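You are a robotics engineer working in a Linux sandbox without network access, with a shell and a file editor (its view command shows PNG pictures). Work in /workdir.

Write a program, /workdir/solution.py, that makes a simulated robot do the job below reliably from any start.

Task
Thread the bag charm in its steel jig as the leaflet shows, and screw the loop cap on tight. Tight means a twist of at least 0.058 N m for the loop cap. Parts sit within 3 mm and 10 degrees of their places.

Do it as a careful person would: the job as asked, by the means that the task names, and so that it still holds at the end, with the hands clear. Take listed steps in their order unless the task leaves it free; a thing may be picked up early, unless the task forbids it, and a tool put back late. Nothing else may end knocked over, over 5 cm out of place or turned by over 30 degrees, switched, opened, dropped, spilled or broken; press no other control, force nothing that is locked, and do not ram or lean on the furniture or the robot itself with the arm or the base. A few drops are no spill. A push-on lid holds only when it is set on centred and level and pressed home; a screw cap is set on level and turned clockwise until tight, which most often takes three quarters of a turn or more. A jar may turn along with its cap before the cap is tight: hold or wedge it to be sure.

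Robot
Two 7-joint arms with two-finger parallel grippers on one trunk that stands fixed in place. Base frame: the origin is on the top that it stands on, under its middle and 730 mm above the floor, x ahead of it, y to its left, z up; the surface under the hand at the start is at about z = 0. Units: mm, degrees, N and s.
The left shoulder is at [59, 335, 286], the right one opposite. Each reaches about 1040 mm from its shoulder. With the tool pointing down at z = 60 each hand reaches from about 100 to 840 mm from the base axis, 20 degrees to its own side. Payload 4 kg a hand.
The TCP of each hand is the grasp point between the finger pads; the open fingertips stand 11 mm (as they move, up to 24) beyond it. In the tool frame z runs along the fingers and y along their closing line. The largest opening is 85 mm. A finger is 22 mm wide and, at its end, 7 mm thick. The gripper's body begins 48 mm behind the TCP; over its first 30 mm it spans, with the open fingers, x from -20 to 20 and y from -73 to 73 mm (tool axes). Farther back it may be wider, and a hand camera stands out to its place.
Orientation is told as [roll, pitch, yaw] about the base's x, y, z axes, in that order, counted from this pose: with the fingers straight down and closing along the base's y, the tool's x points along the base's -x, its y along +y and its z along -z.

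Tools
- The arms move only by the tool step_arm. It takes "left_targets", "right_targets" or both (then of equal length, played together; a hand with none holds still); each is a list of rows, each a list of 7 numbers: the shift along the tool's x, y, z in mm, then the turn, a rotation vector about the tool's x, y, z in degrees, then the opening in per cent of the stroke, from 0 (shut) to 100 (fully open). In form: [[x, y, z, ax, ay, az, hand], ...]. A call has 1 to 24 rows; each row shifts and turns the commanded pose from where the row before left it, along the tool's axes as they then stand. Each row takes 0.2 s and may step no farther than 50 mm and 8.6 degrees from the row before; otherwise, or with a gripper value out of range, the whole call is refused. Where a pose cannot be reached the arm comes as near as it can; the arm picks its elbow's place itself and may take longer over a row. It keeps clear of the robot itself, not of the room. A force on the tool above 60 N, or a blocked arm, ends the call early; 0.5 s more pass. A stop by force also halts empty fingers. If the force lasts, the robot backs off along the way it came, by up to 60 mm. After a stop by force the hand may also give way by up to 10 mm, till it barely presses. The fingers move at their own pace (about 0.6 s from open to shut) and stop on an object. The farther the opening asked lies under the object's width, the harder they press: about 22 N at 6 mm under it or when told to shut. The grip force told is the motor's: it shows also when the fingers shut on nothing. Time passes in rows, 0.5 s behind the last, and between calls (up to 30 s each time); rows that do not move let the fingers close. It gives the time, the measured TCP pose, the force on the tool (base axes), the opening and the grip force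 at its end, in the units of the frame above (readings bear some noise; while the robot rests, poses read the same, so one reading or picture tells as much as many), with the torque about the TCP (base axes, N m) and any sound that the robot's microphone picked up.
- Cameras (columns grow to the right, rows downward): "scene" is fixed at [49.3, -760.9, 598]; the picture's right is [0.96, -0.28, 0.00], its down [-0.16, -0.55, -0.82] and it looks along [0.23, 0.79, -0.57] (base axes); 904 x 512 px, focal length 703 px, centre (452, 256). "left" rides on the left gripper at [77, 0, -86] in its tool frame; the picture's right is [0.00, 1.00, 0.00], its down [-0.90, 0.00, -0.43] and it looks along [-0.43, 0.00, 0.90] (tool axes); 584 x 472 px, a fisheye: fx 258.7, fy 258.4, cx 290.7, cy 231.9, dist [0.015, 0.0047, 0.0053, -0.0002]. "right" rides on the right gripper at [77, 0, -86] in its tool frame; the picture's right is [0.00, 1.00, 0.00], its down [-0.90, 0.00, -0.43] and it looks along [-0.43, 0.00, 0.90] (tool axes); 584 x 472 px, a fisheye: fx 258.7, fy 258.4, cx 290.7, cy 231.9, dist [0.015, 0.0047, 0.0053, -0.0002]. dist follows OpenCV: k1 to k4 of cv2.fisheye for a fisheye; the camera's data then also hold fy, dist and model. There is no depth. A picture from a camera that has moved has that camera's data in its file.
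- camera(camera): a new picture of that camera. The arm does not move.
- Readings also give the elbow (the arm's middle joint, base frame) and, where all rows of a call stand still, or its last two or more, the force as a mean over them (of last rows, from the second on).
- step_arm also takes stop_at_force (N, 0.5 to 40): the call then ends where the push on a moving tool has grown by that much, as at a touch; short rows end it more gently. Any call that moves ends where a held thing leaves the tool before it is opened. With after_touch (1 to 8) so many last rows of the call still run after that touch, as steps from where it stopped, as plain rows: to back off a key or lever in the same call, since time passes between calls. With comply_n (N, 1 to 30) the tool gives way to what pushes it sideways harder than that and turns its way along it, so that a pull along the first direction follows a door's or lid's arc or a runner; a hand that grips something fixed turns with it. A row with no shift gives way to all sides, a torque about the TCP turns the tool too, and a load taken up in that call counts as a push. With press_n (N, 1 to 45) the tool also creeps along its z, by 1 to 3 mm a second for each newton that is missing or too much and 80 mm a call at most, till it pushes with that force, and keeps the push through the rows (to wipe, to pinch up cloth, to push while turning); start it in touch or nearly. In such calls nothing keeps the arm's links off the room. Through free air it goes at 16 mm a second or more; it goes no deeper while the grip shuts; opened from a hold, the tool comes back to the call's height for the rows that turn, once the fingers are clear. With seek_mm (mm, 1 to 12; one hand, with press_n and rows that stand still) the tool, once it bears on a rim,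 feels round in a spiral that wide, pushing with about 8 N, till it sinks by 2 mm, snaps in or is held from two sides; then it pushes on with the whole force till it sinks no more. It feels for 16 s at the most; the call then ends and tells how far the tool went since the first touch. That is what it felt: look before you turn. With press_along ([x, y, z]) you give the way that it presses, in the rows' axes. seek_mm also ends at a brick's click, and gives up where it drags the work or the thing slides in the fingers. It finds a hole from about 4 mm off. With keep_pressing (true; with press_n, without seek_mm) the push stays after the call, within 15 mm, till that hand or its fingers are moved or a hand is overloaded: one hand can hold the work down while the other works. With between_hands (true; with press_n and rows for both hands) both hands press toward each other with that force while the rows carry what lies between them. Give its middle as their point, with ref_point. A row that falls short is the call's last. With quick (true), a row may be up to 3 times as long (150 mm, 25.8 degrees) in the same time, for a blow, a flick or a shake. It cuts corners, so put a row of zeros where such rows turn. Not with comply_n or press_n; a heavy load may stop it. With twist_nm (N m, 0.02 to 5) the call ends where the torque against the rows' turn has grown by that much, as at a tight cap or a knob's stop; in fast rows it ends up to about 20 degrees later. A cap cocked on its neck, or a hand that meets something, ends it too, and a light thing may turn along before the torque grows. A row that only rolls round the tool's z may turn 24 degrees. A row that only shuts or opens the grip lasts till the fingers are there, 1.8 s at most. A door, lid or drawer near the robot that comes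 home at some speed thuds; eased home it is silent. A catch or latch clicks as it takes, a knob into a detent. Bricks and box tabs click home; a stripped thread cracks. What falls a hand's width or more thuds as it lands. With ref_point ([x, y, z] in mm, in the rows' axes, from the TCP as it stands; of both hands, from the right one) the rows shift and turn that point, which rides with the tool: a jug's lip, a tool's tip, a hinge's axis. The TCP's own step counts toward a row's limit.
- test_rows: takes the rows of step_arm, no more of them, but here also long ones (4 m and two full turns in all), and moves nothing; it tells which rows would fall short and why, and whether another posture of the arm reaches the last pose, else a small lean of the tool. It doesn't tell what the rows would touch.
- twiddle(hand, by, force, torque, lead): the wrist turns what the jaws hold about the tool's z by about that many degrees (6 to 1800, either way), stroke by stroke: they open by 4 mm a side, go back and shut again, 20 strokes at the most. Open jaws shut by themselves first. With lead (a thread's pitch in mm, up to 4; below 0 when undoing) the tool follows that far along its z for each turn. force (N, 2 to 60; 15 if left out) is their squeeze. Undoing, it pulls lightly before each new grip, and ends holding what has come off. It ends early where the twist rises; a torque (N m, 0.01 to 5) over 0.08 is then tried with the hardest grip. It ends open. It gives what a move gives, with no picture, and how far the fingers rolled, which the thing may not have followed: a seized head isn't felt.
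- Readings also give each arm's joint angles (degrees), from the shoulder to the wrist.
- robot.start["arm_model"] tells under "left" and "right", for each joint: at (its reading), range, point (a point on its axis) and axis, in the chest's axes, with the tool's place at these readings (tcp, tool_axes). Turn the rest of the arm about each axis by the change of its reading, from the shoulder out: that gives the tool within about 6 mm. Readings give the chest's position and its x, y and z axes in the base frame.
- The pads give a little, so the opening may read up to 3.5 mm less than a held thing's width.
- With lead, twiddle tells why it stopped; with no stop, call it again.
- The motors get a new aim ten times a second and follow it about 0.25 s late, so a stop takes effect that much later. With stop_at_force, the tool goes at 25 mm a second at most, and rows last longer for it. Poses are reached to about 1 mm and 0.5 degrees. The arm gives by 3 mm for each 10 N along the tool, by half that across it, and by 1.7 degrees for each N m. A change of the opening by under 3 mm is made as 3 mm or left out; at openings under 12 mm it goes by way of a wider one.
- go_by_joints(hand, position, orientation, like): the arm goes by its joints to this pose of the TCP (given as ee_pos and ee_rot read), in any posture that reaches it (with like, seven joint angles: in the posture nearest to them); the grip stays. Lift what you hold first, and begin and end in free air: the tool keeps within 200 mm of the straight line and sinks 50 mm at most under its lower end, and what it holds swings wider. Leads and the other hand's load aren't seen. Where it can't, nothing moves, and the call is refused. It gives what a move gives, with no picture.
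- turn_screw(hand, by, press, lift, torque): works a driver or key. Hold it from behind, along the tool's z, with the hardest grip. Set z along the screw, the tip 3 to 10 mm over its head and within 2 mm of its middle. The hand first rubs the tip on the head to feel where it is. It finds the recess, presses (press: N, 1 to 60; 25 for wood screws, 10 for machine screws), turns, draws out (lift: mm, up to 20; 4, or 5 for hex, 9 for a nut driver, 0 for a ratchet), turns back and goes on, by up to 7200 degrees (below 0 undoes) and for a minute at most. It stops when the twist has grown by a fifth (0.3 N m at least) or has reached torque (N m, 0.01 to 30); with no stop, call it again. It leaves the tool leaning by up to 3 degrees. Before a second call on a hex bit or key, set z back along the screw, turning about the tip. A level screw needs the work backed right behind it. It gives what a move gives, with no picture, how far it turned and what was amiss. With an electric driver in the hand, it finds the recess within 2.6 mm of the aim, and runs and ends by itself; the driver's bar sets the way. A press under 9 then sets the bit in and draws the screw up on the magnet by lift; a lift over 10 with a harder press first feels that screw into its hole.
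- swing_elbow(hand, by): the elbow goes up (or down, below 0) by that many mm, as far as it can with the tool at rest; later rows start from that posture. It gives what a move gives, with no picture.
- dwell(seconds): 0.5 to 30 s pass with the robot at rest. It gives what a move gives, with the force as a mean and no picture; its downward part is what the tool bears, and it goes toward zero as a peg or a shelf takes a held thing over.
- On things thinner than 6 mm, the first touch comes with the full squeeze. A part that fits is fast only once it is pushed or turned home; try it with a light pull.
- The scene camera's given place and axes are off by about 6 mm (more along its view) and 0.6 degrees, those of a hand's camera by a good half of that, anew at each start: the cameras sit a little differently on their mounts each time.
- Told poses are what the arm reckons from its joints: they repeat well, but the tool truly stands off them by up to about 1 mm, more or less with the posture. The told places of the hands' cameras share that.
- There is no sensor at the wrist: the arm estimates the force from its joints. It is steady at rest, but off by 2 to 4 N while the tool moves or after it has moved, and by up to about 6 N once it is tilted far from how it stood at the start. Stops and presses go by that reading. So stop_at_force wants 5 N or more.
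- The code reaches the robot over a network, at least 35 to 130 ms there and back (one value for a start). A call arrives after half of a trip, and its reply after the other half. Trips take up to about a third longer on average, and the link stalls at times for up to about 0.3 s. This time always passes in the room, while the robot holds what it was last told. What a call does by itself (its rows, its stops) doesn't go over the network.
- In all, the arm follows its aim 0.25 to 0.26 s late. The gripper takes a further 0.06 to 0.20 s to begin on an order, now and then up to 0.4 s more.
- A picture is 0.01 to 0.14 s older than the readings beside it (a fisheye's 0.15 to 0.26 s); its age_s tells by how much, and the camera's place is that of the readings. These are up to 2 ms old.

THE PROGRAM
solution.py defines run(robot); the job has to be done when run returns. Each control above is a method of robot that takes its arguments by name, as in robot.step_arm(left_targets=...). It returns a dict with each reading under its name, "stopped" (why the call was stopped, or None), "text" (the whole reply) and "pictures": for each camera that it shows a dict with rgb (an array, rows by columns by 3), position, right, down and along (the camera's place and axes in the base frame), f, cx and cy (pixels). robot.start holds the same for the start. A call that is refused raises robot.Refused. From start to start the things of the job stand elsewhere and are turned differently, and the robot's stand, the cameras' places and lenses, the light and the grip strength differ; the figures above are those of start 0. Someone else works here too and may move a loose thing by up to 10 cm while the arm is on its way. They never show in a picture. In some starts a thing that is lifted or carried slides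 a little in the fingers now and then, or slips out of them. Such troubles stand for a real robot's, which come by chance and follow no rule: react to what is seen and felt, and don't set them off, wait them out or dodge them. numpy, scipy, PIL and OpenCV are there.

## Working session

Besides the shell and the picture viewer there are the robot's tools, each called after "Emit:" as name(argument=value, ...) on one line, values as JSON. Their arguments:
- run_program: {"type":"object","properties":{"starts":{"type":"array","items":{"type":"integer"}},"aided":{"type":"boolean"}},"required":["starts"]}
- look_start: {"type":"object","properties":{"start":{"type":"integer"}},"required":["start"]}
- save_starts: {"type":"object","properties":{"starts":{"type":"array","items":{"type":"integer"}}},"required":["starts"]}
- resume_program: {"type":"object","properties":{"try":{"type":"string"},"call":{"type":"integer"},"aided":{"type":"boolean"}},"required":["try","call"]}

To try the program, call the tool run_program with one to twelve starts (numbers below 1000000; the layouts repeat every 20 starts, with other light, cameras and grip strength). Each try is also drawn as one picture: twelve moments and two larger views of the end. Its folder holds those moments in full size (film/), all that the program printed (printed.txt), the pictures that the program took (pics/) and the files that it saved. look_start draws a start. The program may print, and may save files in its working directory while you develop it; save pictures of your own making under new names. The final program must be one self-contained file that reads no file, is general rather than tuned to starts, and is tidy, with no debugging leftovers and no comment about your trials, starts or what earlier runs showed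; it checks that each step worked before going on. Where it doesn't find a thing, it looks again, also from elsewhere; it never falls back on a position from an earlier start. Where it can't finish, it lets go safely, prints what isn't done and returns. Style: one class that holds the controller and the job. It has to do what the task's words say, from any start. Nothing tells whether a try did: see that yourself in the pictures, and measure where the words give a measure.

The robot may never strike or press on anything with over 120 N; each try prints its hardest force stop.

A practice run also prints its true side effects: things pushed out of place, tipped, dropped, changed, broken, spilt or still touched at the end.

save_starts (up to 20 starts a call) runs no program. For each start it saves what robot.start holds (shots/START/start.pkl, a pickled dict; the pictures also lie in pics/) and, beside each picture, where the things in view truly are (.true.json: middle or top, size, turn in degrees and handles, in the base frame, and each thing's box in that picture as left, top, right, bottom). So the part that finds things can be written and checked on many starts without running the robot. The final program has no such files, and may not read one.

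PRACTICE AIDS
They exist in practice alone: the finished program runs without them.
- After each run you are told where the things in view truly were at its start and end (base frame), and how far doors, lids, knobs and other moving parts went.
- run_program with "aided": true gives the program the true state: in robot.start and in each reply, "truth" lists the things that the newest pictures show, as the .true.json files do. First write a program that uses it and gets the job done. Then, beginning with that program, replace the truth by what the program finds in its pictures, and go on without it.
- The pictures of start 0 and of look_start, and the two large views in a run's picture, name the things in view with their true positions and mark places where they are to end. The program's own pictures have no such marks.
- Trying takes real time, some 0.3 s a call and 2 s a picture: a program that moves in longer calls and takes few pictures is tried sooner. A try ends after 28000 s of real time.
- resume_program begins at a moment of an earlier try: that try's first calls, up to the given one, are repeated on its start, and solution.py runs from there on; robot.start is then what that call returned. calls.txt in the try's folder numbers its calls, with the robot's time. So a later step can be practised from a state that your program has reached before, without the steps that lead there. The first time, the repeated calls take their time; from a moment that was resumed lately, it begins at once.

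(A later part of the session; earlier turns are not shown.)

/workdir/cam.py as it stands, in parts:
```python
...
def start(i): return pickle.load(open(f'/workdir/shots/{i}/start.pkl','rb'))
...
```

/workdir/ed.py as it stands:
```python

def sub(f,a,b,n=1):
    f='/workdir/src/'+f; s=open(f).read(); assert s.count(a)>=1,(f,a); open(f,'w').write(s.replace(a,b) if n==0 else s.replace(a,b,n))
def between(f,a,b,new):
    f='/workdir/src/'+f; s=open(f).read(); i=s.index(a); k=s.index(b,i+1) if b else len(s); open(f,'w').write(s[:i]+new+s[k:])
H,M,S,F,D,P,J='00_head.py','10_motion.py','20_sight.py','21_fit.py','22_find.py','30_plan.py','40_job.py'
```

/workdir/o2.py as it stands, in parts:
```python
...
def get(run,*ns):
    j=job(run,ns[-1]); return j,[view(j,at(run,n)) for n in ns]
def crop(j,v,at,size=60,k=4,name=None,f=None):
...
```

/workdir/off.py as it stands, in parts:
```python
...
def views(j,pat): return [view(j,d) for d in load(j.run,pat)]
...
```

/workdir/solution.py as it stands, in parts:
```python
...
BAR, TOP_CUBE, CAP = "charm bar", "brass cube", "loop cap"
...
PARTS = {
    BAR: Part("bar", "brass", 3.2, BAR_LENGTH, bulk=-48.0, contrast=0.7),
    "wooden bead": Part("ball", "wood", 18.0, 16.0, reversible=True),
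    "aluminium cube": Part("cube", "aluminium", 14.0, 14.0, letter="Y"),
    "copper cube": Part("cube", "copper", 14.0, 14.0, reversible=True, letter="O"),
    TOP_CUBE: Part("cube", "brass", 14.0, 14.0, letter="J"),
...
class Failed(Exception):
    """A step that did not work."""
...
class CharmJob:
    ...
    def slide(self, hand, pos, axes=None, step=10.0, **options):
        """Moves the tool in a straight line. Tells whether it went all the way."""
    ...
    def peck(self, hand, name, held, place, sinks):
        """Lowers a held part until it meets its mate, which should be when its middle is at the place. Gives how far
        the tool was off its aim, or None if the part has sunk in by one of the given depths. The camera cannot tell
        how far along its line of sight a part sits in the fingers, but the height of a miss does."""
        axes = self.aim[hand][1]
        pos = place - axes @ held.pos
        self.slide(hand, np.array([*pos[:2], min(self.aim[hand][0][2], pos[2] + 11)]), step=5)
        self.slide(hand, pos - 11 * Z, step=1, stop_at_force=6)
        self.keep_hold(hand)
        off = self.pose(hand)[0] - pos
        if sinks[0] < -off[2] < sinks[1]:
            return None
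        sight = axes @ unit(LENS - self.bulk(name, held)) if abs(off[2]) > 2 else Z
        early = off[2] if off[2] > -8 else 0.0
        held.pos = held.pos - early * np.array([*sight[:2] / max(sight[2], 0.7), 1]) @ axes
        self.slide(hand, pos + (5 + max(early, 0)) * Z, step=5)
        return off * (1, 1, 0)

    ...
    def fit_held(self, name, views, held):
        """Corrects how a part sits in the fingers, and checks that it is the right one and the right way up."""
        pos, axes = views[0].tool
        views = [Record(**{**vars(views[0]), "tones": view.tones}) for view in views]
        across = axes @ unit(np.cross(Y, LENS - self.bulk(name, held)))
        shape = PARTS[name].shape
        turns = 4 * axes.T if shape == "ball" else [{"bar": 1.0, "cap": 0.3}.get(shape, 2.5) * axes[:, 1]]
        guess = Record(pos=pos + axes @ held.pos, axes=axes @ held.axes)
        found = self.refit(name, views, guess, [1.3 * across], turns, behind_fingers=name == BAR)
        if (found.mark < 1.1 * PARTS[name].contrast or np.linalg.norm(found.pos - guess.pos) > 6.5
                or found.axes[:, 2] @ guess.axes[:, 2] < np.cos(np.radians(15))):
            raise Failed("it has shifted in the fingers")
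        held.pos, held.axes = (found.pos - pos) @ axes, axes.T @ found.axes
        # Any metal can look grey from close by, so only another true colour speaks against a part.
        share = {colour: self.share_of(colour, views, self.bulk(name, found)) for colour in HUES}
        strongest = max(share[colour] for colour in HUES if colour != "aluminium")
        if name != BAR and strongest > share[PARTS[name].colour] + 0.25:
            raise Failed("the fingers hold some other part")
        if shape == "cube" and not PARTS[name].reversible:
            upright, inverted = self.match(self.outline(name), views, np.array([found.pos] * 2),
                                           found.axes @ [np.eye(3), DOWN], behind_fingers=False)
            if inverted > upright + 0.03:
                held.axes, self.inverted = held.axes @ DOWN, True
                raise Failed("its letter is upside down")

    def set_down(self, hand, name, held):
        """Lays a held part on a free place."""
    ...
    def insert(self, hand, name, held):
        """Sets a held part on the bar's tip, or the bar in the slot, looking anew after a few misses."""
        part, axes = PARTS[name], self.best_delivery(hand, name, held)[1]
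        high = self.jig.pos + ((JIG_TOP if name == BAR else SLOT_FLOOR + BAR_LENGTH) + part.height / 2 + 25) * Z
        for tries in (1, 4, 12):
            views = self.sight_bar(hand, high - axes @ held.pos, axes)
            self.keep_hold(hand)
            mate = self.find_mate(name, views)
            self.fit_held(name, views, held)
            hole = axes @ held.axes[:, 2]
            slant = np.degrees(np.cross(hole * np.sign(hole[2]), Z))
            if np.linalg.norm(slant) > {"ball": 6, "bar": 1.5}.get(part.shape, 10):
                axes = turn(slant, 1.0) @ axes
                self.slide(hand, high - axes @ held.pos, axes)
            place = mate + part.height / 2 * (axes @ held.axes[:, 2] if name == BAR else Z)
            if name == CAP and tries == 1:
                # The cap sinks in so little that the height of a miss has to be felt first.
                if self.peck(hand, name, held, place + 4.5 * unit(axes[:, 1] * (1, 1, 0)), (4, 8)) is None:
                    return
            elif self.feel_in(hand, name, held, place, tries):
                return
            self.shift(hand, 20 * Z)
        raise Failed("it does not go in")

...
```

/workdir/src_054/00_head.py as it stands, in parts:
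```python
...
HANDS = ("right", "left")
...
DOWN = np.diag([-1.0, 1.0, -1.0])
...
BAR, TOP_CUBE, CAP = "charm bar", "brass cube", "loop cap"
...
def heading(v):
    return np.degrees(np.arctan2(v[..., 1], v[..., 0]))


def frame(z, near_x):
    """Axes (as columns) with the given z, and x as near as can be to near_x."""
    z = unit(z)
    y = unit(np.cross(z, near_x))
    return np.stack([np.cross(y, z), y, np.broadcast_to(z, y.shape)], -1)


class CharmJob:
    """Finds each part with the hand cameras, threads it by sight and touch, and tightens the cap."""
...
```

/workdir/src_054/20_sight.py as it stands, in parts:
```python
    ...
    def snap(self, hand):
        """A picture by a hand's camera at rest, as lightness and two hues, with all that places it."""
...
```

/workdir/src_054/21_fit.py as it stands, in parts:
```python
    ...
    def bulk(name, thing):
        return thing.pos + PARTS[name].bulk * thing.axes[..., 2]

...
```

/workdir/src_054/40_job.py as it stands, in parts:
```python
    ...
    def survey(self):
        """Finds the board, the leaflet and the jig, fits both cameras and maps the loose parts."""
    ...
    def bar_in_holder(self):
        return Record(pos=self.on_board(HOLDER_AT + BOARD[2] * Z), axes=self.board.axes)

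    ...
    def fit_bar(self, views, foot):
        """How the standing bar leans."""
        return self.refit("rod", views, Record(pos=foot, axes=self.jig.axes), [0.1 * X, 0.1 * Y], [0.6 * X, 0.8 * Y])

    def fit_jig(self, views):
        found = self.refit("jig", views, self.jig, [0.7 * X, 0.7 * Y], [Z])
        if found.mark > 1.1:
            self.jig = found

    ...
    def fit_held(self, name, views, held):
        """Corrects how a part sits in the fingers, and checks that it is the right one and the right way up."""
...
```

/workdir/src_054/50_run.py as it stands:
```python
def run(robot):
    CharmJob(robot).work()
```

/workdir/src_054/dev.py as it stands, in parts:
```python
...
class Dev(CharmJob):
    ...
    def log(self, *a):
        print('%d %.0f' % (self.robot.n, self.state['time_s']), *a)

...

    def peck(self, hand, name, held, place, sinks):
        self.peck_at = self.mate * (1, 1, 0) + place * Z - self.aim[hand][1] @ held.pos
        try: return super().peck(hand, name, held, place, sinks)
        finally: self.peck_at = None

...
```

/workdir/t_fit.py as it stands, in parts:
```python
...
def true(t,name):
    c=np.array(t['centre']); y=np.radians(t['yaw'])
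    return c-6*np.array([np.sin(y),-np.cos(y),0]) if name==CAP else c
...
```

Emit:
save_starts(starts=[170])

```text
shots/170: start.pkl, pics/000_scene.true.json, pics/000_right.true.json, pics/000_left.true.json
```

```bash
cd /workdir && cat > o3.py <<'E'
"""Offline replay from the pics/ folder of a clean run."""
from o2 import *
import json
from PIL import Image
class Pics:
    def __init__(s,run,start):
        s.start=pickle.load(open(f'/workdir/shots/{start}/start.pkl','rb')); s.dir=f'/workdir/runs/{run}/pics/'
        s.names=sorted([os.path.basename(f)[:-4] for f in glob.glob(s.dir+'*.png') if 'scene' not in f and '000_' not in f[-14:]],key=lambda n:int(n.split('_')[0]))
        s.rel={}
        for h in HANDS:
            p=s.start['pictures'][h]; A=Rotation.from_euler('xyz',s.start[h+'_ee_rot'],degrees=True).as_matrix()@DOWN
            C=np.stack([p[k] for k in ('right','down','along')],1); s.rel[h]=(A.T@(np.array(p['position'])-s.start[h+'_ee_pos']),A.T@C)
    def load(s,n,gap):
        h=n.split('_')[1]; d=json.load(open(s.dir+n+'.json')); d['rgb']=np.array(Image.open(s.dir+n+'.png').convert('RGB'))
        C=np.stack([d[k] for k in ('right','down','along')],1); A=Rotation.from_matrix(C@s.rel[h][1].T).as_matrix(); p=np.array(d['position'])-A@s.rel[h][0]
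        s.last={**s.start,h+'_ee_pos':p,h+'_ee_rot':Rotation.from_matrix(A@DOWN).as_euler('xyz',degrees=True),h+'_finger_gap':gap}; s.d=d; return h
    def dwell(s,seconds): return s.last
    def camera(s,camera): return {'pictures':{camera:s.d}}
def surveyed(run,start):
    r=Pics(run,start); j=CharmJob(r); it=iter(r.names); snap=j.snap
    def nxt(hand=None,gap=85.3):
        n=next(it); v=snap(r.load(n,gap)); v.n=n; v.rgb=r.d['rgb'][...,::-1].copy(); return v
    j.snap=nxt; j.park=lambda h:None; j.look=lambda h,*a:[nxt(h)]
    j.survey(); return j,nxt
def truth(start):
    T={}
    for f in glob.glob(f'/workdir/shots/{start}/pics/*.true.json'):
        t=json.load(open(f)); T.update({x['name']:x for x in (t if isinstance(t,list) else t.get('things',t.get('truth')))})
    return T
E
cat > t_170.py <<'E'
from o3 import *
j,nxt=surveyed('054_start170',170); T=truth(170)
for k,t in T.items(): print(k,{a:b for a,b in t.items() if a in ('centre','yaw','top')})
print('board',j.board.pos,heading(j.board.axes[:,0]),'jig',j.jig.pos,heading(j.jig.axes[:,0]),j.jig.mark); print(j.lens)
vs=[nxt(gap=40) for _ in range(2)]; b=j.fit_bar(vs,j.bar_in_holder().pos); print('bar',b.pos,b.axes[:,2]*127,b.mark)
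axes=vs[0].tool[1]; plumb=frame(b.axes[:,2]*(0,1,1),j.board.axes[:,0])
held=Record(pos=(b.pos+63.5*plumb[:,2]-(b.pos+b.axes@(121*Z)*(0,1,1)))@axes*(1,0,1),axes=axes.T@plumb); ims=[]
for k in range(3):
    vs=[nxt(gap=3) for _ in range(2)]; j.fit_jig(vs); print('jig',j.jig.pos,heading(j.jig.axes[:,0]),j.jig.mark)
    j.fit_held(BAR,vs,held); print(' tool',vs[0].tool[0],Rotation.from_matrix(vs[0].tool[1]@DOWN).as_euler('xyz',degrees=True),'held',held.pos,held.axes[:,2],'foot',held.pos-63.5*held.axes[:,2])
    p,A=vs[0].tool; f=Record(pos=p+A@held.pos,axes=A@held.axes)
    ims+=[crop(j,vs[0],j.bulk(BAR,f),50,10,BAR,f),crop(j,vs[1],j.jig.pos+30*Z,100,5,'jig',j.jig)]
cv2.imwrite('v.png',np.vstack([np.hstack(ims[0::2]),np.hstack(ims[1::2])]))
E
python3 t_170.py
```

```text
charm bar {'centre': [428.0, 166.0, 72.0], 'yaw': -90.0}
wooden bead {'centre': [452.0, 51.0, 17.0], 'yaw': 93.0}
aluminium cube {'centre': [215.0, 130.0, 7.0], 'yaw': -50.0}
copper cube {'centre': [244.0, -187.0, 7.0], 'yaw': -119.0}
brass cube {'centre': [424.0, -119.0, 16.0], 'yaw': -55.0}
pink bead {'centre': [414.0, -8.0, 14.0], 'yaw': 60.0}
teal bead {'centre': [374.0, 160.0, 17.0], 'yaw': -46.0}
loop cap {'centre': [260.0, 194.0, 16.0], 'yaw': -17.0}
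white bead {'centre': [356.0, -114.0, 14.0], 'yaw': -90.0}
purple bead {'centre': [294.0, -54.0, 17.0], 'yaw': -90.0}
beading jig {'centre': [336.0, 41.0, 23.0], 'yaw': -90.0}
black work board {'centre': [356.0, 41.0, 12.0], 'yaw': -90.0}
leaflet {'centre': [605.0, 47.0, 133.0], 'yaw': -97.0}
board [355.83  41.71   0.  ] 0.04583170949350495 jig [335.8   41.81   0.  ] 0.07024761636708217 1.394745840186065
{'right': array([  1.15,  -0.23,   0.51,  -0.14,   0.27,  -0.12, 356.2 ,  41.23,  -0.01,  -0.2 ]), 'left': array([  2.32,   2.09,   1.62,  -0.09,   0.53,  -0.22, 355.46,  42.2 ,   0.11,  -0.39])}
bar [427.71 166.76   9.  ] [ -0.8   -0.45 127.  ] 1.1047332718598397
jig [335.17  42.01   0.  ] 0.16816598040023015 1.5761970629575008Traceback (most recent call last):
  File "/workdir/t_170.py", line 10, in <module>
    j.fit_held(BAR,vs,held); print(' tool',vs[0].tool[0],Rotation.from_matrix(vs[0].tool[1]@DOWN).as_euler('xyz',degrees=True),'held',held.pos,held.axes[:,2],'foot',held.pos-63.5*held.axes[:,2])
    ~~~~~~~~~~^^^^^^^^^^^^^
  File "/workdir/_off.py", line 1339, in fit_held
    raise Failed("it has shifted in the fingers")
_off.Failed: it has shifted in the fingers
```

```bash
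cd /workdir && python3 - <<'E'
s=open('t_170.py').read()
s=s.replace("    j.fit_held(BAR,vs,held); print","""    print([v.n for v in vs],held.pos,held.axes[:,2])
    try: j.fit_held(BAR,vs,held)
    except Failed as e: print(e); p,A=vs[0].tool; held.pos,held.axes=(last[0].pos-p)@A,A.T@last[0].axes
    print(last[0].mark); print""")
s=s.replace("for k in range(3):","""last=[0]; rf=j.refit
def refit(*a,**k): last[0]=rf(*a,**k); return last[0]
j.refit=refit
for k in range(3):""")
open('t_170.py','w').write(s)
E
python3 t_170.py | tail -16
```

```text
board [355.83  41.71   0.  ] 0.04583170949350495 jig [335.8   41.81   0.  ] 0.07024761636708217 1.394745840186065
{'right': array([  1.15,  -0.23,   0.51,  -0.14,   0.27,  -0.12, 356.2 ,  41.23,  -0.01,  -0.2 ]), 'left': array([  2.32,   2.09,   1.62,  -0.09,   0.53,  -0.22, 355.46,  42.2 ,   0.11,  -0.39])}
bar [427.71 166.76   9.  ] [ -0.8   -0.45 127.  ] 1.1047332718598397
jig [335.17  42.01   0.  ] 0.16816598040023015 1.5761970629575008
['058_left', '062_left'] [-0.12  0.   57.5 ] [ 0. -0. -1.]
it has shifted in the fingers
1.0481911690669032
 tool [401.12  42.28 183.63] [-0.01  0.28 90.14] held [ 5.98 -0.   59.96] [ 0. -0. -1.] foot [  5.72   0.23 123.45]
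jig [334.94  41.94   0.  ] 0.21226530177052044 1.6123517277756125
['071_left', '074_left'] [ 5.98 -0.   59.96] [ 0. -0. -1.]
1.0189629609562576
 tool [400.94  46.88 188.24] [-0.01  0.27 90.13] held [11.44 -0.   61.96] [ 0.01 -0.   -1.  ] foot [ 11.08   0.23 125.46]
jig [334.93  42.06   0.  ] 0.1804185241090641 1.619364569666941
['094_left', '097_left'] [11.44 -0.   61.96] [ 0.01 -0.   -1.  ]
1.058667619059793
 tool [400.44  52.28 191.23] [-0.01  0.28 90.13] held [13.15 -0.   62.54] [ 0. -0. -1.] foot [ 12.86   0.23 126.03]
```

View /workdir/v.png

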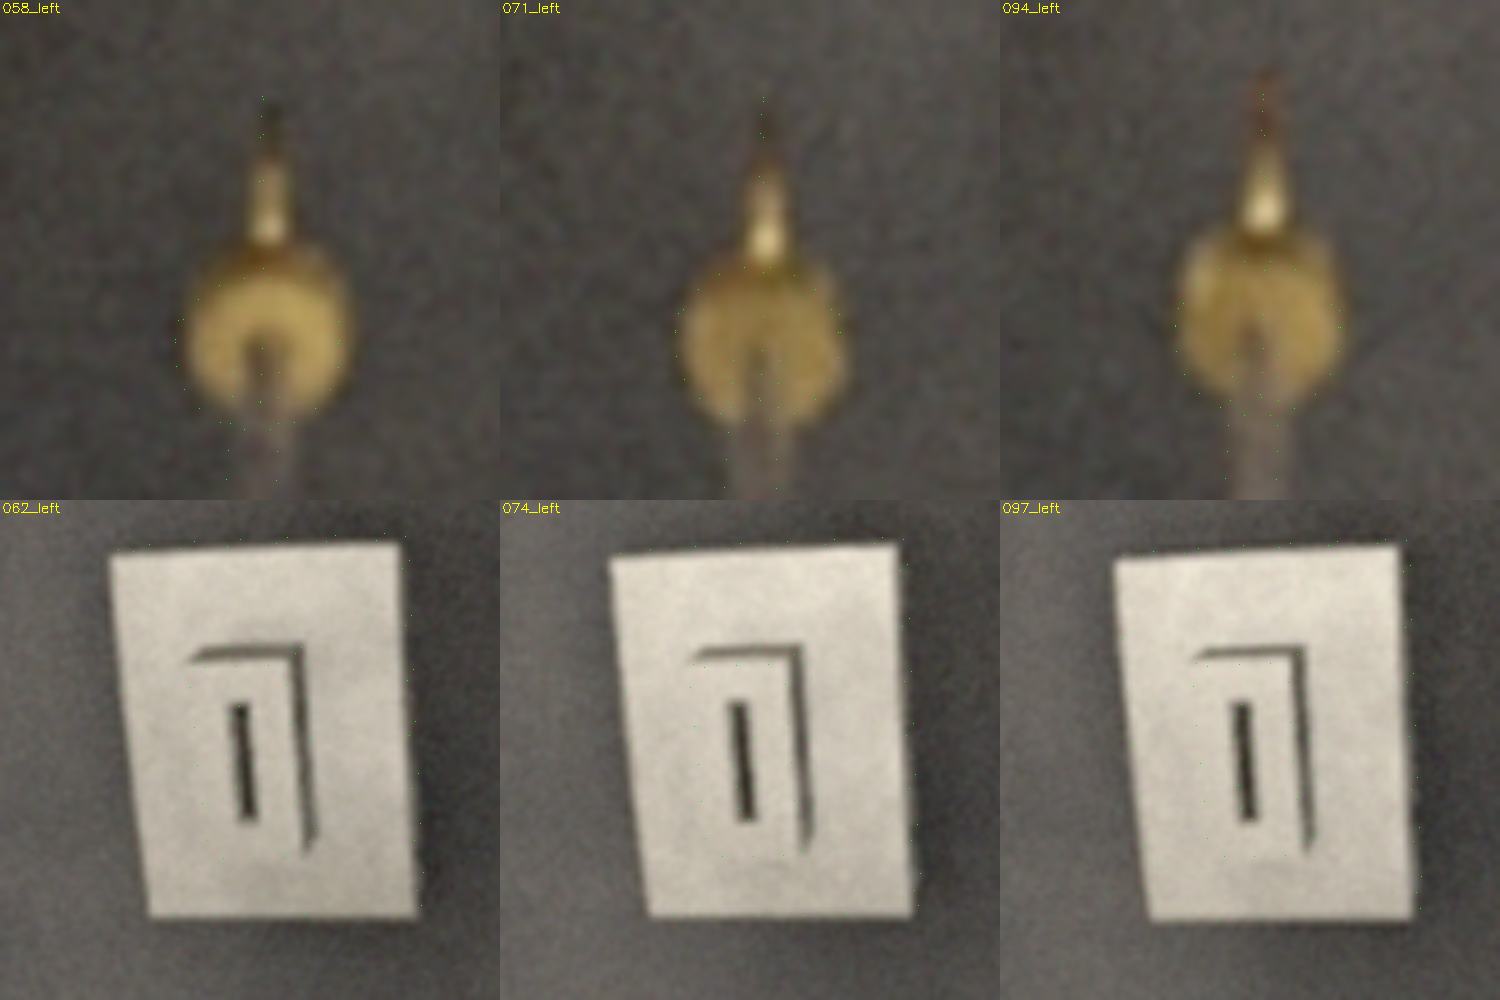

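```bash
cd /workdir && cat > src/baronly.py <<'E'


_thread = Dev.thread
def thread(self, name):
    if name != BAR: raise Failed('enough')
    _thread(self, name)
Dev.thread = thread
_fh = Dev.fit_held
def fit_held(self, name, views, held):
    try: return _fh(self, name, views, held)
    finally: self.log('   TRUE', self.robot.T.get(name), views[-1].tool[0], views[-1].tool[1][:, 0], views[-1].tool[1][:, 2] * 100)
Dev.fit_held = fit_held
E
cat src/[0-4]*.py src/dev.py src/baronly.py > solution.py; python3 -m py_compile solution.py && echo ok
grep -h -A12 "== charm bar" runs/0[2-3]*/log.txt | grep "  held" | sed -E 's/ +/ /g' | cut -d' ' -f3- | cut -c1-150 | head -90
```

```text
ok
held [-0.6 -0. 57.6] -> [-0.4 -0. 57.7] turn [ 0. 0.1 -0. ] m 0.90 true [-1.3 -0.1 58.8] T yaw -90 tilt 0
held [ 0.3 -0. 57.5] -> [ 0.9 0. 57.7] turn [ 0. -0.2 -0. ] m 1.15 true [ 0.4 -0.4 57.4] T yaw -90 tilt 0
held [-0. 0. 17.3] -> [-0.2 -0. 17.1] turn [ 1.2 -2. 0.6] m 2.18 true [-0.1 0.4 17.5] T yaw -13 tilt 0
held [ 0.1 0. 57.6] -> [-0.3 -0. 57.5] turn [-0. -0.6 -0. ] m 1.20 true [ 1.1 -0.4 57.2] T yaw -90 tilt 0
held [ 0.4 -0. 18.5] -> [ 0.2 -0. 18.3] turn [-0.9 0.3 2.2] m 2.59 true [ 0.5 0.6 17.9] T yaw 90 tilt 0
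held [ 0.2 -0. 57.8] -> [-0.1 0. 57.7] turn [ 0. -0.1 -0. ] m 1.17 true [ 0.3 -0.8 57.8] T yaw -90 tilt 0
held [-0.1 0. 16.8] -> [-0.3 -0. 16.6] turn [-0.9 0.1 -0. ] m 2.33 true [-0.3 0.3 16.8] T yaw -120 tilt 0
held [-0.3 0. 57.5] -> [-0.1 0. 57.6] turn [0. 0.2 0. ] m 1.00 true [-0.8 0.7 57.9] T yaw -90 tilt 1
held [ 3.4 -0. 21.7] -> [ 2.7 0. 21.2] turn [-25.9 22.2 0.4] m 1.43 true [ 8.4 0.1 13.1] T yaw 130 tilt 59
held [-0.1 -0. 57.7] -> [ 0.3 0. 57.8] turn [ 0. 0.2 -0. ] m 1.09 true [ 1. -1. 57.6] T yaw -90 tilt 1
held [ 0.2 -0. 57.9] -> [ 0.2 -0. 57.9] turn [-0. -0.3 0. ] m 0.92 true [ 0.3 -0.2 57.4] T yaw -90 tilt 0
held [-0.1 -0. 17.2] -> [-0.3 0. 17.1] turn [ 1.1 -0.4 -1.3] m 2.20 true [ 0.9 -0.4 16.9] T yaw 29 tilt 0
held [-0.1 -0. 57.6] -> [-0. 0. 57.6] turn [ 0. -0.1 0. ] m 1.25 true [-0.5 0.1 57.6] T yaw -90 tilt 0
held [ 0.7 0. 19.1] -> [ 0.3 -0. 18.8] turn [ 0.5 0.8 -1.3] m 2.37 true [ 1.4 -0.8 18.7] T yaw 32 tilt 3
held [ 0.2 0. 57.8] -> [-0.1 0. 57.7] turn [ 0. -0.4 0. ] m 1.34 true [ 0.5 0.7 58.2] T yaw -90 tilt 0
held [ 0.6 -0. 18.4] -> [ 0.4 -0. 18.3] turn [0.9 2.1 0.6] m 2.41 true [ 0.4 -0.1 18.9] T yaw -116 tilt 0
held [ 0.3 0. 57.6] -> [ 0. -0. 57.5] turn [ 0. -0.5 0. ] m 1.22 true [ 0.3 0.2 57.5] T yaw -90 tilt 0
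held [ 7.2 0. 21.8] -> [ 7.6 0. 22.1] turn [1.4 1.8 1.9] m 2.28 true [ 8.6 0.3 21.5] T yaw -34 tilt 4
held [ 0. -0. 57.7] -> [ 1.4 -0. 58.2] turn [-0. -0.1 0. ] m 1.12 true [ 0.6 -0.2 57.3] T yaw -90 tilt 0
held [ 0.6 -0. 19. ] -> [ 0.4 -0. 18.8] turn [ 0.7 1.8 -1. ] m 2.50 true [ 0.1 -0.2 19.1] T yaw -176 tilt 0
held [-0. 0. 57.3] -> [ 0. 0. 57.3] turn [ 0. 0.1 -0. ] m 1.01 true [ 0.1 0.1 57.8] T yaw -90 tilt 1
held [ 0.6 -0. 18.7] -> [ 0.2 0. 18.4] turn [3.9 1.6 0.5] m 2.20 true [-1.1 0.6 17.7] T yaw 106 tilt 4
held [ 0.1 -0. 57.5] -> [ 0.3 0. 57.6] turn [ 0. 0.2 -0. ] m 1.18 true [ 0.7 0.4 57.4] T yaw -90 tilt 0
held [ 6.7 -0. 16.9] -> [ 6.8 -0. 17. ] turn [ 1. 0.8 -1. ] m 2.45 true [ 7.3 -0.7 16.8] T yaw 69 tilt 0
held [ 0.4 -0. 57.7] -> [ 0.6 -0. 57.8] turn [ 0. 0.1 -0. ] m 1.01 true [ 0.4 -0.2 58.2] T yaw -90 tilt 0
held [ 2.6 -0. 19.1] -> [ 2.8 -0. 19.2] turn [1.5 1. 1.3] m 2.21 true [ 2.4 -0.2 19.3] T yaw 28 tilt 0
held [ 0.2 -0. 57.8] -> [-0.2 -0. 57.7] turn [-0. -0.3 -0. ] m 1.22 true [-0. 1.1 57.6] T yaw -90 tilt 1
held [-0.4 0. 16.9] -> [ 0. 0. 17.2] turn [ 4.6 -0.3 4.4] m 2.06 true [-0.2 0.9 17.3] T yaw 87 tilt 0
held [ 0.1 0. 57.3] -> [-0. 0. 57.3] turn [-0. -0.4 -0. ] m 1.01 true [ 0.2 -0.1 56.9] T yaw -90 tilt 0
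held [-0. -0. 16.9] -> [-0.4 -0. 16.6] turn [2. 2.3 0.6] m 2.22 true [-0.6 0.2 17.2] T yaw 145 tilt 0
held [ 0.2 -0. 58.2] -> [-0.2 0. 58. ] turn [ 0. -0.3 0. ] m 1.07 true [ 0.8 0.1 58.8] T yaw -90 tilt 0
held [-0.5 0. 17.3] -> [-0.7 -0. 17.2] turn [ 0.5 -0.2 -1.7] m 2.29 true [-0.3 0.5 17.7] T yaw 92 tilt 0
held [-0.2 -0. 57.7] -> [-0.3 0. 57.7] turn [ 0. -0.3 0. ] m 1.00 true [ 0.1 0.2 58.1] T yaw -90 tilt 0
held [ 0.6 0. 18.3] -> [ 0.5 -0. 18.3] turn [ 4. 0.5 -1.6] m 2.29 true [ 1. -0.4 18.1] T yaw -72 tilt 0
held [ 0.3 0. 57.7] -> [ 0.2 -0. 57.7] turn [-0. -0.6 -0. ] m 1.35 true [-0.2 -0.6 57.5] T yaw -90 tilt 0
held [ 0.7 -0. 18.7] -> [ 0.6 0. 18.6] turn [-0.3 0.5 1. ] m 2.54 true [ 1.1 -0.7 19.2] T yaw 29 tilt 0
held [ 0.9 0. 57.6] -> [ 0.1 -0. 57.3] turn [-0. -0.5 -0. ] m 1.52 true [ 0.6 0.4 58.3] T yaw -90 tilt 1
held [ 4.2 0. 19.4] -> [ 4.8 0. 19.8] turn [ 0.7 -0.9 -2.1] m 1.99 true [ 6. 0.9 19.7] T yaw -117 tilt 4
held [ 0.3 -0. 57.4] -> [ 0.8 0. 57.6] turn [ 0. -0.5 -0. ] m 1.12 true [ 1.5 0.1 57.8] T yaw -90 tilt 0
held [ 0.1 0. 17.3] -> [ 0.2 -0. 17.4] turn [3.8 3. 0.1] m 1.94 true [ 0.8 0.1 16.7] T yaw 105 tilt 0
held [-0.1 0. 57.3] -> [-0.2 0. 57.2] turn [-0. -0.5 -0. ] m 1.08 true [-0.1 0.1 57.7] T yaw -90 tilt 0
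held [-0. -0. 17.2] -> [ 0.2 0. 17.4] turn [2.1 2.1 0.3] m 2.13 true [-0.1 0.8 17.6] T yaw -177 tilt 0
held [ 0.4 -0. 57.2] -> [ 0.4 -0. 57.2] turn [0. 0.4 0. ] m 1.32 true [ 1. 0.4 59. ] T yaw -90 tilt 0
held [ 0.7 -0. 18.6] -> [ 0.5 0. 18.5] turn [ 2.1 1.3 -0.8] m 2.22 true [ 0.8 0.7 17.9] T yaw -68 tilt 0
held [ 0.2 -0. 57.4] -> [ 0.4 -0. 57.5] turn [ 0. -0.5 -0. ] m 1.36 true [ 0.3 0. 57.4] T yaw -90 tilt 0
held [ 0.2 0. 16.8] -> [-0.1 0. 16.6] turn [-0.4 1.7 0.1] m 2.30 true [-0.2 0.4 17. ] T yaw 150 tilt 0
held [ 0.1 -0. 57.4] -> [-0.1 0. 57.3] turn [ 0. -0.4 -0. ] m 1.01 true [ 0.7 -0.1 57.5] T yaw -90 tilt 0
held [ 6.9 0. 17. ] -> [ 7.1 0. 17.1] turn [ 4.7 0.6 -0.3] m 2.28 true [ 7.3 -0. 16.4] T yaw 59 tilt 13
held [-0. 0. 57.9] -> [ 0.8 -0. 58.2] turn [-0. -0.1 0. ] m 1.21 true [ 1.6 -0.5 58.3] T yaw -90 tilt 0
held [ 2.8 0. 18.9] -> [ 2.3 -0. 18.5] turn [1. 1. 0.8] m 2.32 true [ 2.4 0.2 18.6] T yaw 21 tilt 0
held [ 0.1 0. 57.7] -> [-0.1 -0. 57.6] turn [ 0. -0.1 0. ] m 1.25 true [ 0.4 0.3 57.5] T yaw -90 tilt 0
held [ 0.2 0. 16.9] -> [ 0.5 -0. 17.1] turn [ 2.7 -0.1 4.7] m 2.32 true [ 1. -0.4 16.5] T yaw -37 tilt 0
held [ 0.2 0. 57.5] -> [ 3.9 -0. 59. ] turn [ 0. -0.1 -0. ] m 1.15 true [ 0.3 -0.1 63.2] T yaw -90 tilt 0
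held [-0.2 -0. 16.8] -> [ 0. -0. 16.9] turn [ 2.6 0.9 -0.8] m 2.33 true [ 0.3 0.6 17. ] T yaw -32 tilt 0
held [ 0.7 -0. 57.5] -> [ 0.3 0. 57.3] turn [ 0. -0.3 -0. ] m 1.26 true [ 0.2 -0.2 57.3] T yaw -90 tilt 0
held [ 0.8 0. 18.2] -> [ 0.3 -0. 17.9] turn [-0.4 0.7 1.4] m 2.47 true [ 0.8 0.4 18.3] T yaw 87 tilt 1
held [ 0.5 -0. 57.5] -> [ 0.2 0. 57.4] turn [ 0. -1.1 0. ] m 1.29 true [ 0.5 -0.2 57.7] T yaw -90 tilt 0
held [ 0. -0. 57.4] -> [ 2. -0. 58.2] turn [ 0. -0.2 0. ] m 1.18 true [ 0.8 -0.2 58.3] T yaw -90 tilt 0
held [ 0.5 -0. 18.4] -> [-0.1 -0. 17.9] turn [-1.5 1.5 0.2] m 2.32 true [ 1.1 0.3 18. ] T yaw -167 tilt 0
held [-0.9 -0. 57.6] -> [-0.9 0. 57.6] turn [-0. 0. 0.] m 1.19 true [-1.2 0.1 57.9] T yaw -90 tilt 0
held [-0. -0. 17.1] -> [-0.1 0. 17.1] turn [3.7 1.7 2.3] m 2.05 true [-0.1 0.4 17.2] T yaw -85 tilt 1
held [ 0.2 -0. 57.8] -> [ 2.7 0. 58.8] turn [-0. 0.1 -0. ] m 1.18 true [ 1. -0.8 57.4] T yaw -90 tilt 0
held [ 0.7 0. 19. ] -> [ 0.6 0. 18.9] turn [ 0.1 0.2 -2.1] m 2.45 true [ 0.3 0.6 18.8] T yaw 110 tilt 0
held [ 1. -0. 57.8] -> [ 0.8 0. 57.7] turn [ 0. -0.6 -0. ] m 0.79 true [ 1. 0. 58.1] T yaw -90 tilt 1
held [-0.4 -0. 17.1] -> [-0. 0. 17.3] turn [ 3.1 3.7 -0.6] m 2.05 true [ 0.5 -0.3 15.9] T yaw 103 tilt 1
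held [ 0.3 -0. 57.6] -> [-0. 0. 57.5] turn [-0. -1.6 0. ] m 1.16 true [ 0.2 -0.1 58.2] T yaw -90 tilt 0
held [ 6.4 0. 20.4] -> [ 6. 0. 20.2] turn [ 2.8 -0.4 -1.7] m 2.22 true [ 6.4 -0. 19.6] T yaw 106 tilt 0
held [ 0.6 -0. 57.9] -> [ 1.9 -0. 58.4] turn [ 0. 0.1 -0. ] m 1.04 true [ 0.4 -0.2 57.7] T yaw -90 tilt 0
held [ 0.1 -0. 17. ] -> [ 0.1 -0. 17. ] turn [1.4 1.8 0.1] m 2.17 true [-0. -0.1 17.6] T yaw -178 tilt 0
held [ 0.1 0. 57.5] -> [-0.2 -0. 57.4] turn [-0. -0.1 -0. ] m 1.43 true [-0.4 -0. 58.6] T yaw -90 tilt 0
held [-0.5 0. 17.5] -> [-0.8 -0. 17.3] turn [14.9 1.9 -0. ] m 1.95 true [-0.6 0.5 16.5] T yaw 128 tilt 13
held [ 0. -0. 57.4] -> [ 0.1 -0. 57.4] turn [ 0. -0.5 0. ] m 1.08 true [ 0.3 -0.3 57.7] T yaw -90 tilt 0
held [-0.5 0. 17.3] -> [-0.7 0. 17.2] turn [ 3.9 -0.2 -14.7] m 2.19 true [-0.4 -0.6 17.2] T yaw -37 tilt 4
held [-0.3 -0. 57.8] -> [-0.3 -0. 57.8] turn [ 0. -0.2 -0. ] m 1.37 true [ 1. -0.5 58. ] T yaw -90 tilt 0
held [-0.2 0. 18.8] -> [ 0.2 0. 19.1] turn [ 4.2 1. -1. ] m 2.05 true [ 0.9 -0.4 17.8] T yaw -160 tilt 0
held [ 0.6 0. 57.6] -> [ 0.6 0. 57.6] turn [ 0. -0.1 0. ] m 1.11 true [ 0. 0.1 58.1] T yaw -90 tilt 0
held [ 0.2 -0. 18.3] -> [ 0.1 0. 18.2] turn [1.1 1. 1.9] m 2.38 true [-0.1 -0. 18.6] T yaw -123 tilt 0
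held [ 0.5 0. 58.2] -> [ 0.4 -0. 58.1] turn [0. 0.2 0. ] m 1.21 true [ 1.2 0.8 58.9] T yaw -90 tilt 0
held [ 1. -0. 18.5] -> [ 0.8 0. 18.4] turn [3.3 1.7 0.7] m 2.17 true [ 2.4 0.4 17.6] T yaw 9 tilt 0
held [ 0.7 -0. 57.5] -> [ 0.8 0. 57.5] turn [-0. -0. -0.] m 0.94 true [ 0.5 -0.2 58.1] T yaw -90 tilt 0
held [ 0.2 0. 19. ] -> [ 0.2 0. 19.1] turn [ 1.3 -0.4 0.4] m 2.46 true [ 0.3 -0.3 18.3] T yaw -88 tilt 0
held [-0.5 -0. 57.9] -> [ 1.4 -0. 58.7] turn [-0. -0.2 -0. ] m 1.16 true [ 0.1 -0.2 58.3] T yaw -90 tilt 0
held [ 4.4 -0. 18.8] -> [ 4.7 -0. 19.1] turn [-0.5 -3.6 0.2] m 1.96 true [ 4.2 -0.5 19.9] T yaw -108 tilt 6
held [-0.1 -0. 57.2] -> [-0.1 -0. 57.2] turn [-0. -0.1 -0. ] m 1.13 true [-0.3 0.2 57.3] T yaw -90 tilt 0
held [ 0.1 0. 17.4] -> [-0. -0. 17.3] turn [ 4.4 -0.5 1. ] m 2.20 true [ 0.8 -0.1 17.6] T yaw -37 tilt 0
held [ 0.6 -0. 57.6] -> [ 0. 0. 57.3] turn [-0. -0.3 0. ] m 1.12 true [ 1.2 0.4 57.9] T yaw -90 tilt 0
held [ 5.9 -0. 21.1] -> [ 6.6 -0. 21.6] turn [0.6 3.4 0. ] m 2.13 true [ 7. -0.6 21.5] T yaw -37 tilt 3
held [ 0.2 0. 57.5] -> [ 0.9 -0. 57.8] turn [ 0. -0. 0.] m 1.05 true [ 0.5 0.5 57.8] T yaw -90 tilt 0
held [ 0.8 -0. 18. ] -> [ 0.6 0. 17.9] turn [ 2.7 1.2 -3.8] m 2.33 true [ 0.2 -0.4 18.3] T yaw -166 tilt 0
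held [ 0.1 -0. 57.7] -> [-0. 0. 57.6] turn [ 0. -0.1 0. ] m 1.05 true [-0.1 0.3 57.4] T yaw -90 tilt 0
```

Emit:
run_program(starts=[170], aided=true)

```text
start 170: the program ran to its end; ended at 662 s after 280 calls; force stops 0; side effects: none; picture: runs/056_start170/film.png
truly, at the start (base frame, mm): charm bar middle [428.0, 166.0, 72.0], turned -90.0 degrees; wooden bead middle [452.0, 51.0, 17.0], turned 93.0 degrees; aluminium cube middle [215.0, 130.0, 7.0], turned -50.0 degrees; copper cube middle [244.0, -187.0, 7.0], turned -119.0 degrees; brass cube middle [424.0, -119.0, 16.0], turned -55.0 degrees; pink bead middle [414.0, -8.0, 14.0], turned 60.0 degrees; teal bead middle [374.0, 160.0, 17.0], turned -46.0 degrees; loop cap middle [260.0, 194.0, 16.0], turned -17.0 degrees; white bead middle [356.0, -114.0, 14.0], turned -90.0 degrees; purple bead middle [294.0, -54.0, 17.0], turned -90.0 degrees; beading jig middle [336.0, 41.0, 23.0], turned -90.0 degrees; black work board middle [356.0, 41.0, 12.0], turned -90.0 degrees; leaflet middle [605.0, 47.0, 133.0], turned -97.0 degrees
truly, at the end (base frame, mm): charm bar middle [335.0, 42.0, 84.0], turned -90.0 degrees; wooden bead middle [452.0, 51.0, 17.0], turned 93.0 degrees; aluminium cube middle [215.0, 130.0, 7.0], turned -50.0 degrees; copper cube middle [244.0, -187.0, 7.0], turned -119.0 degrees; brass cube middle [424.0, -119.0, 16.0], turned -55.0 degrees; pink bead middle [414.0, -8.0, 14.0], turned 60.0 degrees; teal bead middle [374.0, 160.0, 17.0], turned -46.0 degrees; loop cap middle [260.0, 194.0, 16.0], turned -17.0 degrees
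```

```bash
cd /workdir && sed -E 's/ +/ /g' runs/056_start170/log.txt | sed -E "s/'box'.*'tilt'/'tilt'/" | cut -c1-520
```

```text
31 100 survey board [355.7 41.8 0. ] jig [335.6 41.8 0. ] 1.38 [array([356.1, 41.4]), array([355.3, 42.1])]
31 100 == charm bar
39 113 bar tip [-0. 0.1] m 1.10 jig [335.6 41.8] 0.1 1.38 [428. 166. 72.] T yaw -90 tilt 0
49 125 held [-0.1 -0. 57.6] -> [ 5.4 0. 59.8] turn [-0. 0.4 0. ] m 1.05 true [ 0.9 -0.4 75.7] T yaw -90 tilt 0
49 125 TRUE {'name': 'charm bar', 'centre': [336.0, 41.0, 107.0], 'size': [22.0, 12.0, 127.0], 'yaw': -90.0, 'tilt': 0, 'foot_top_z': [44.0, 171.0]} [270.9 41.6 183.2] [ 0. -1. 0.] [ 0.2 0. -100. ]
60 138 held [ 5.4 -0. 59.5] -> [11.5 -0. 61.7] turn [ 0. -0.1 0. ] m 1.04 true [ 3.8 -0.7 75.1] T yaw -90 tilt 3
60 138 TRUE {'name': 'charm bar', 'centre': [336.0, 43.0, 110.0], 'size': [22.0, 12.0, 127.0], 'yaw': -90.0, 'tilt': 3, 'foot_top_z': [46.0, 174.0]} [400.9 47.1 185.5] [ 0. -1. 0.] [ 0.2 -0.2 -100. ]
80 164 held [11.5 -0. 61.5] -> [12.3 -0. 61.8] turn [-0. 0.3 -0. ] m 1.10 true [ 6.3 -1. 75.3] T yaw -90 tilt 6
80 164 TRUE {'name': 'charm bar', 'centre': [337.0, 47.0, 112.0], 'size': [22.0, 12.0, 127.0], 'yaw': -90.0, 'tilt': 6, 'foot_top_z': [48.0, 176.0]} [270.5 53. 186.9] [ 0. -1. 0.] [ 0.2 0. -100. ]
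117 215 pecks [-0.2 0.4 -0.3] [ 0.6 -0.1 0.3] [-0.2 0.1 0. ] [0. 1.2 0.7] [-0.2 -0.8 -1.2] [0.6 0.4 0.9] [0.1 0.8 0.1] [-0.9 -0.1 -0.6] [-0.4 1.2 0.7] [ 0.1 -1. -1.1] [0.3 2.2 1.4] [ 1.1 1.5 -0.4] [-0.1 -0.2 -0.5] [-0.7 1.5 0.7] [ 1.4 0.1 -0.8] [-1.3 0.8 0.4] [-1. 2.2 0.8]
125 229 SETDOWN (array([386., 107., 72.]), 'T yaw -151 tilt 0') [ 0.1 0.1 -1. ]
charm bar: it does not go in
161 332 bar tip [ 0.2 -1.8] m 0.49 jig [335.4 42.4] -0.0 1.40 [386. 107. 72.] T yaw -151 tilt 0
charm bar: it does not stand in its holder
199 445 fit charm bar [193, 196, 199] [392.4 114.3 63.4] m 1.09 tilt 18 yaw 16 err [21.4 -4.7 -8.6] T yaw 133 tilt 10
199 445 fit brass cube [193, 196, 199] [379.6 113.3 16. ] m 0.85 tilt 0 yaw -154 err [-44.4 232.3 0. ] T yaw -55 tilt 0
199 445 fit loop cap [193, 196, 199] [380.3 111. 16. ] m 1.21 tilt 2 yaw -58 err [120.3 -83. 0. ] T yaw -17 tilt 90
199 445 shows locate True 
199 445 plan 1.1 left seat [ 1.7 0. 18.7] z [-0.3 -0.1 -1. ] gap 19.2 0.4s
200 455 plan 0.7 right seat [ 0.2 0. 17.8] z [-0.1 -0. -1. ] gap 19.2 0.3s
204 466 hover [392.2 114.2 63.4] m -0.01 tilt 18 yaw 16 err [-12.8 -43.8 41.4] T yaw 132 tilt 80
charm bar: it is not to be seen where it lay
241 576 fit charm bar [235, 238, 241] [255.1 156.4 22.5] m 1.13 tilt 85 yaw -13 err [-149.9 -1.6 0.5] T yaw 132 tilt 80
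241 576 fit brass cube [235, 238, 241] [259.2 200. 16. ] m 1.12 tilt 90 yaw -30 err [-164.8 319. 0. ] T yaw -55 tilt 0
241 576 fit loop cap [235, 238, 241] [261.2 200.1 16. ] m 1.87 tilt 90 yaw 164 err [-0.5 0.3 -0. ] T yaw -17 tilt 90
241 576 shows locate True 
250 599 fit charm bar [244, 247, 250] [404.1 158.8 22.6] m 2.16 tilt 80 yaw -139 err [-0.9 0.8 0.6] T yaw 132 tilt 80
250 599 fit brass cube [244, 247, 250] [381. 145.9 16. ] m 0.96 tilt 6 yaw -96 err [-43. 264.9 0. ] T yaw -55 tilt 0
250 599 fit loop cap [244, 247, 250] [382.1 138.3 16. ] m 1.54 tilt 72 yaw 173 err [126.3 -51.9 1.9] T yaw -17 tilt 90
250 599 shows locate True 
250 599 plan 9.2 left seat [ 6.4 0. 21.4] z [-0.4 -0.3 -0.9] gap 9.2 0.3s
251 604 plan 9.8 left seat [ 5.7 0. 18.7] z [-0.4 -0.6 -0.7] gap 9.2 0.3s
255 610 hover [404.3 158.8 22.6] m 1.69 tilt 80 yaw -139 err [-0.7 0.8 0.6] T yaw 132 tilt 80
267 632 held [ 5.8 -0. 18.2] -> [ 7.3 0. 19.2] turn [-0. 1.4 0. ] m 1.50 true [ 3.9 0.5 23.7] T yaw -90 tilt 2
267 632 TRUE {'name': 'charm bar', 'centre': [334.0, 43.0, 120.0], 'size': [22.0, 12.0, 127.0], 'yaw': -90.0, 'tilt': 2, 'foot_top_z': [56.0, 184.0]} [396.7 67.8 136.9] [-0.8 0.3 0.6] [-53.4 19.2 -82.3]
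269 638 pecks [ 1.9 -0.6 -10.7]
277 651 shows seated True [334.7 42.4 84.5] m 0.98 tilt 0 yaw -0 err [-0.3 0.4 0.5] T yaw -90 tilt 0
Stopped, because enough. Not done: placing the wooden bead, placing the aluminium cube, placing the copper cube, placing the brass cube, placing the pink bead, placing the teal bead, placing the loop cap, tightening the cap.
280 662 END cpu 28
```

```bash
cd /workdir && python3 - <<'E'
from ed import *
sub(J,"def peck(self, hand, name, held, place, sinks):","def peck(self, hand, name, held, place, sinks=(0, 0), slow_from=11):")
sub(J,"min(self.aim[hand][0][2], pos[2] + 11)]), step=5)\n        self.slide(hand, pos - 11 * Z, step=1, stop_at_force=6)",
      "min(self.aim[hand][0][2], pos[2] + slow_from)]), step=5)\n        self.slide(hand, pos - 11 * Z, step=1, stop_at_force=6)")
sub(J,'''"""Corrects how a part sits in the fingers, and checks that it is the right one and the right way up."""''',
      '''"""Corrects how a part sits in the fingers, and checks that it is the right one and the right way up. Gives
        how far it is seen to have moved."""''')
sub(J,"""        if (found.mark < 1.1 * PARTS[name].contrast or np.linalg.norm(found.pos - guess.pos) > 6.5
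""","""        moved = np.linalg.norm(found.pos - guess.pos)
        if (found.mark < 1.1 * PARTS[name].contrast or moved > (10 if name == BAR else 6.5)
""")
sub(J,"""                raise Failed("its letter is upside down")
""","""                raise Failed("its letter is upside down")
        return moved
""")
sub(J,"            self.fit_held(name, views, held)\n","            moved = self.fit_held(name, views, held)\n")
sub(J,"""            if name == CAP and tries == 1:
""","""            if name == BAR and moved > 2.5:
                # A bar that has slid down may meet the slot's floor where its rim is expected: the rim is felt first.
                self.peck(hand, name, held, place + 6 * self.jig.axes[:, 0], slow_from=25)
            if name == CAP and tries == 1:
""")
sub('dev.py',"def peck(self, hand, name, held, place, sinks):","def peck(self, hand, name, held, place, *a, **k):")
sub('dev.py',"super().peck(hand, name, held, place, sinks)","super().peck(hand, name, held, place, *a, **k)")
E
cat > src/slid.py <<'E'


_db = Dev.draw_bar
def draw_bar(self):
    hand, held = _db(self)
    by = [9, 13, 16, 19, 22][int(abs(self.robot.start['left_ee_pos'][0]) * 10) % 5] * (abs(self.jig.pos[0] - 336) + abs(self.jig.pos[1] - 41) > 4)
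    held.pos = held.pos - by * Z; self.log('FAKE SLIDE', by)
    return hand, held
Dev.draw_bar = draw_bar
E
cat src/[0-4]*.py src/dev.py src/baronly.py src/slid.py > solution.py; python3 -m py_compile solution.py && echo ok; cat src/[0-5]*.py | diff - good_054.py; cat src/[0-5]*.py | awk 'length>120'
```

```text
ok
1214c1214
<     def peck(self, hand, name, held, place, sinks=(0, 0), slow_from=11):
---
>     def peck(self, hand, name, held, place, sinks):
1220c1220
<         self.slide(hand, np.array([*pos[:2], min(self.aim[hand][0][2], pos[2] + slow_from)]), step=5)
---
>         self.slide(hand, np.array([*pos[:2], min(self.aim[hand][0][2], pos[2] + 11)]), step=5)
1329,1330c1329
<         """Corrects how a part sits in the fingers, and checks that it is the right one and the right way up. Gives
<         how far it is seen to have moved."""
---
>         """Corrects how a part sits in the fingers, and checks that it is the right one and the right way up."""
1338,1339c1337
<         moved = np.linalg.norm(found.pos - guess.pos)
<         if (found.mark < 1.1 * PARTS[name].contrast or moved > (10 if name == BAR else 6.5)
---
>         if (found.mark < 1.1 * PARTS[name].contrast or np.linalg.norm(found.pos - guess.pos) > 6.5
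1354d1351
<         return moved
1393c1390
<             moved = self.fit_held(name, views, held)
---
>             self.fit_held(name, views, held)
1400,1402d1396
<             if name == BAR and moved > 2.5:
<                 # A bar that has slid down may meet the slot's floor where its rim is expected: the rim is felt first.
<                 self.peck(hand, name, held, place + 6 * self.jig.axes[:, 0], slow_from=25)
```

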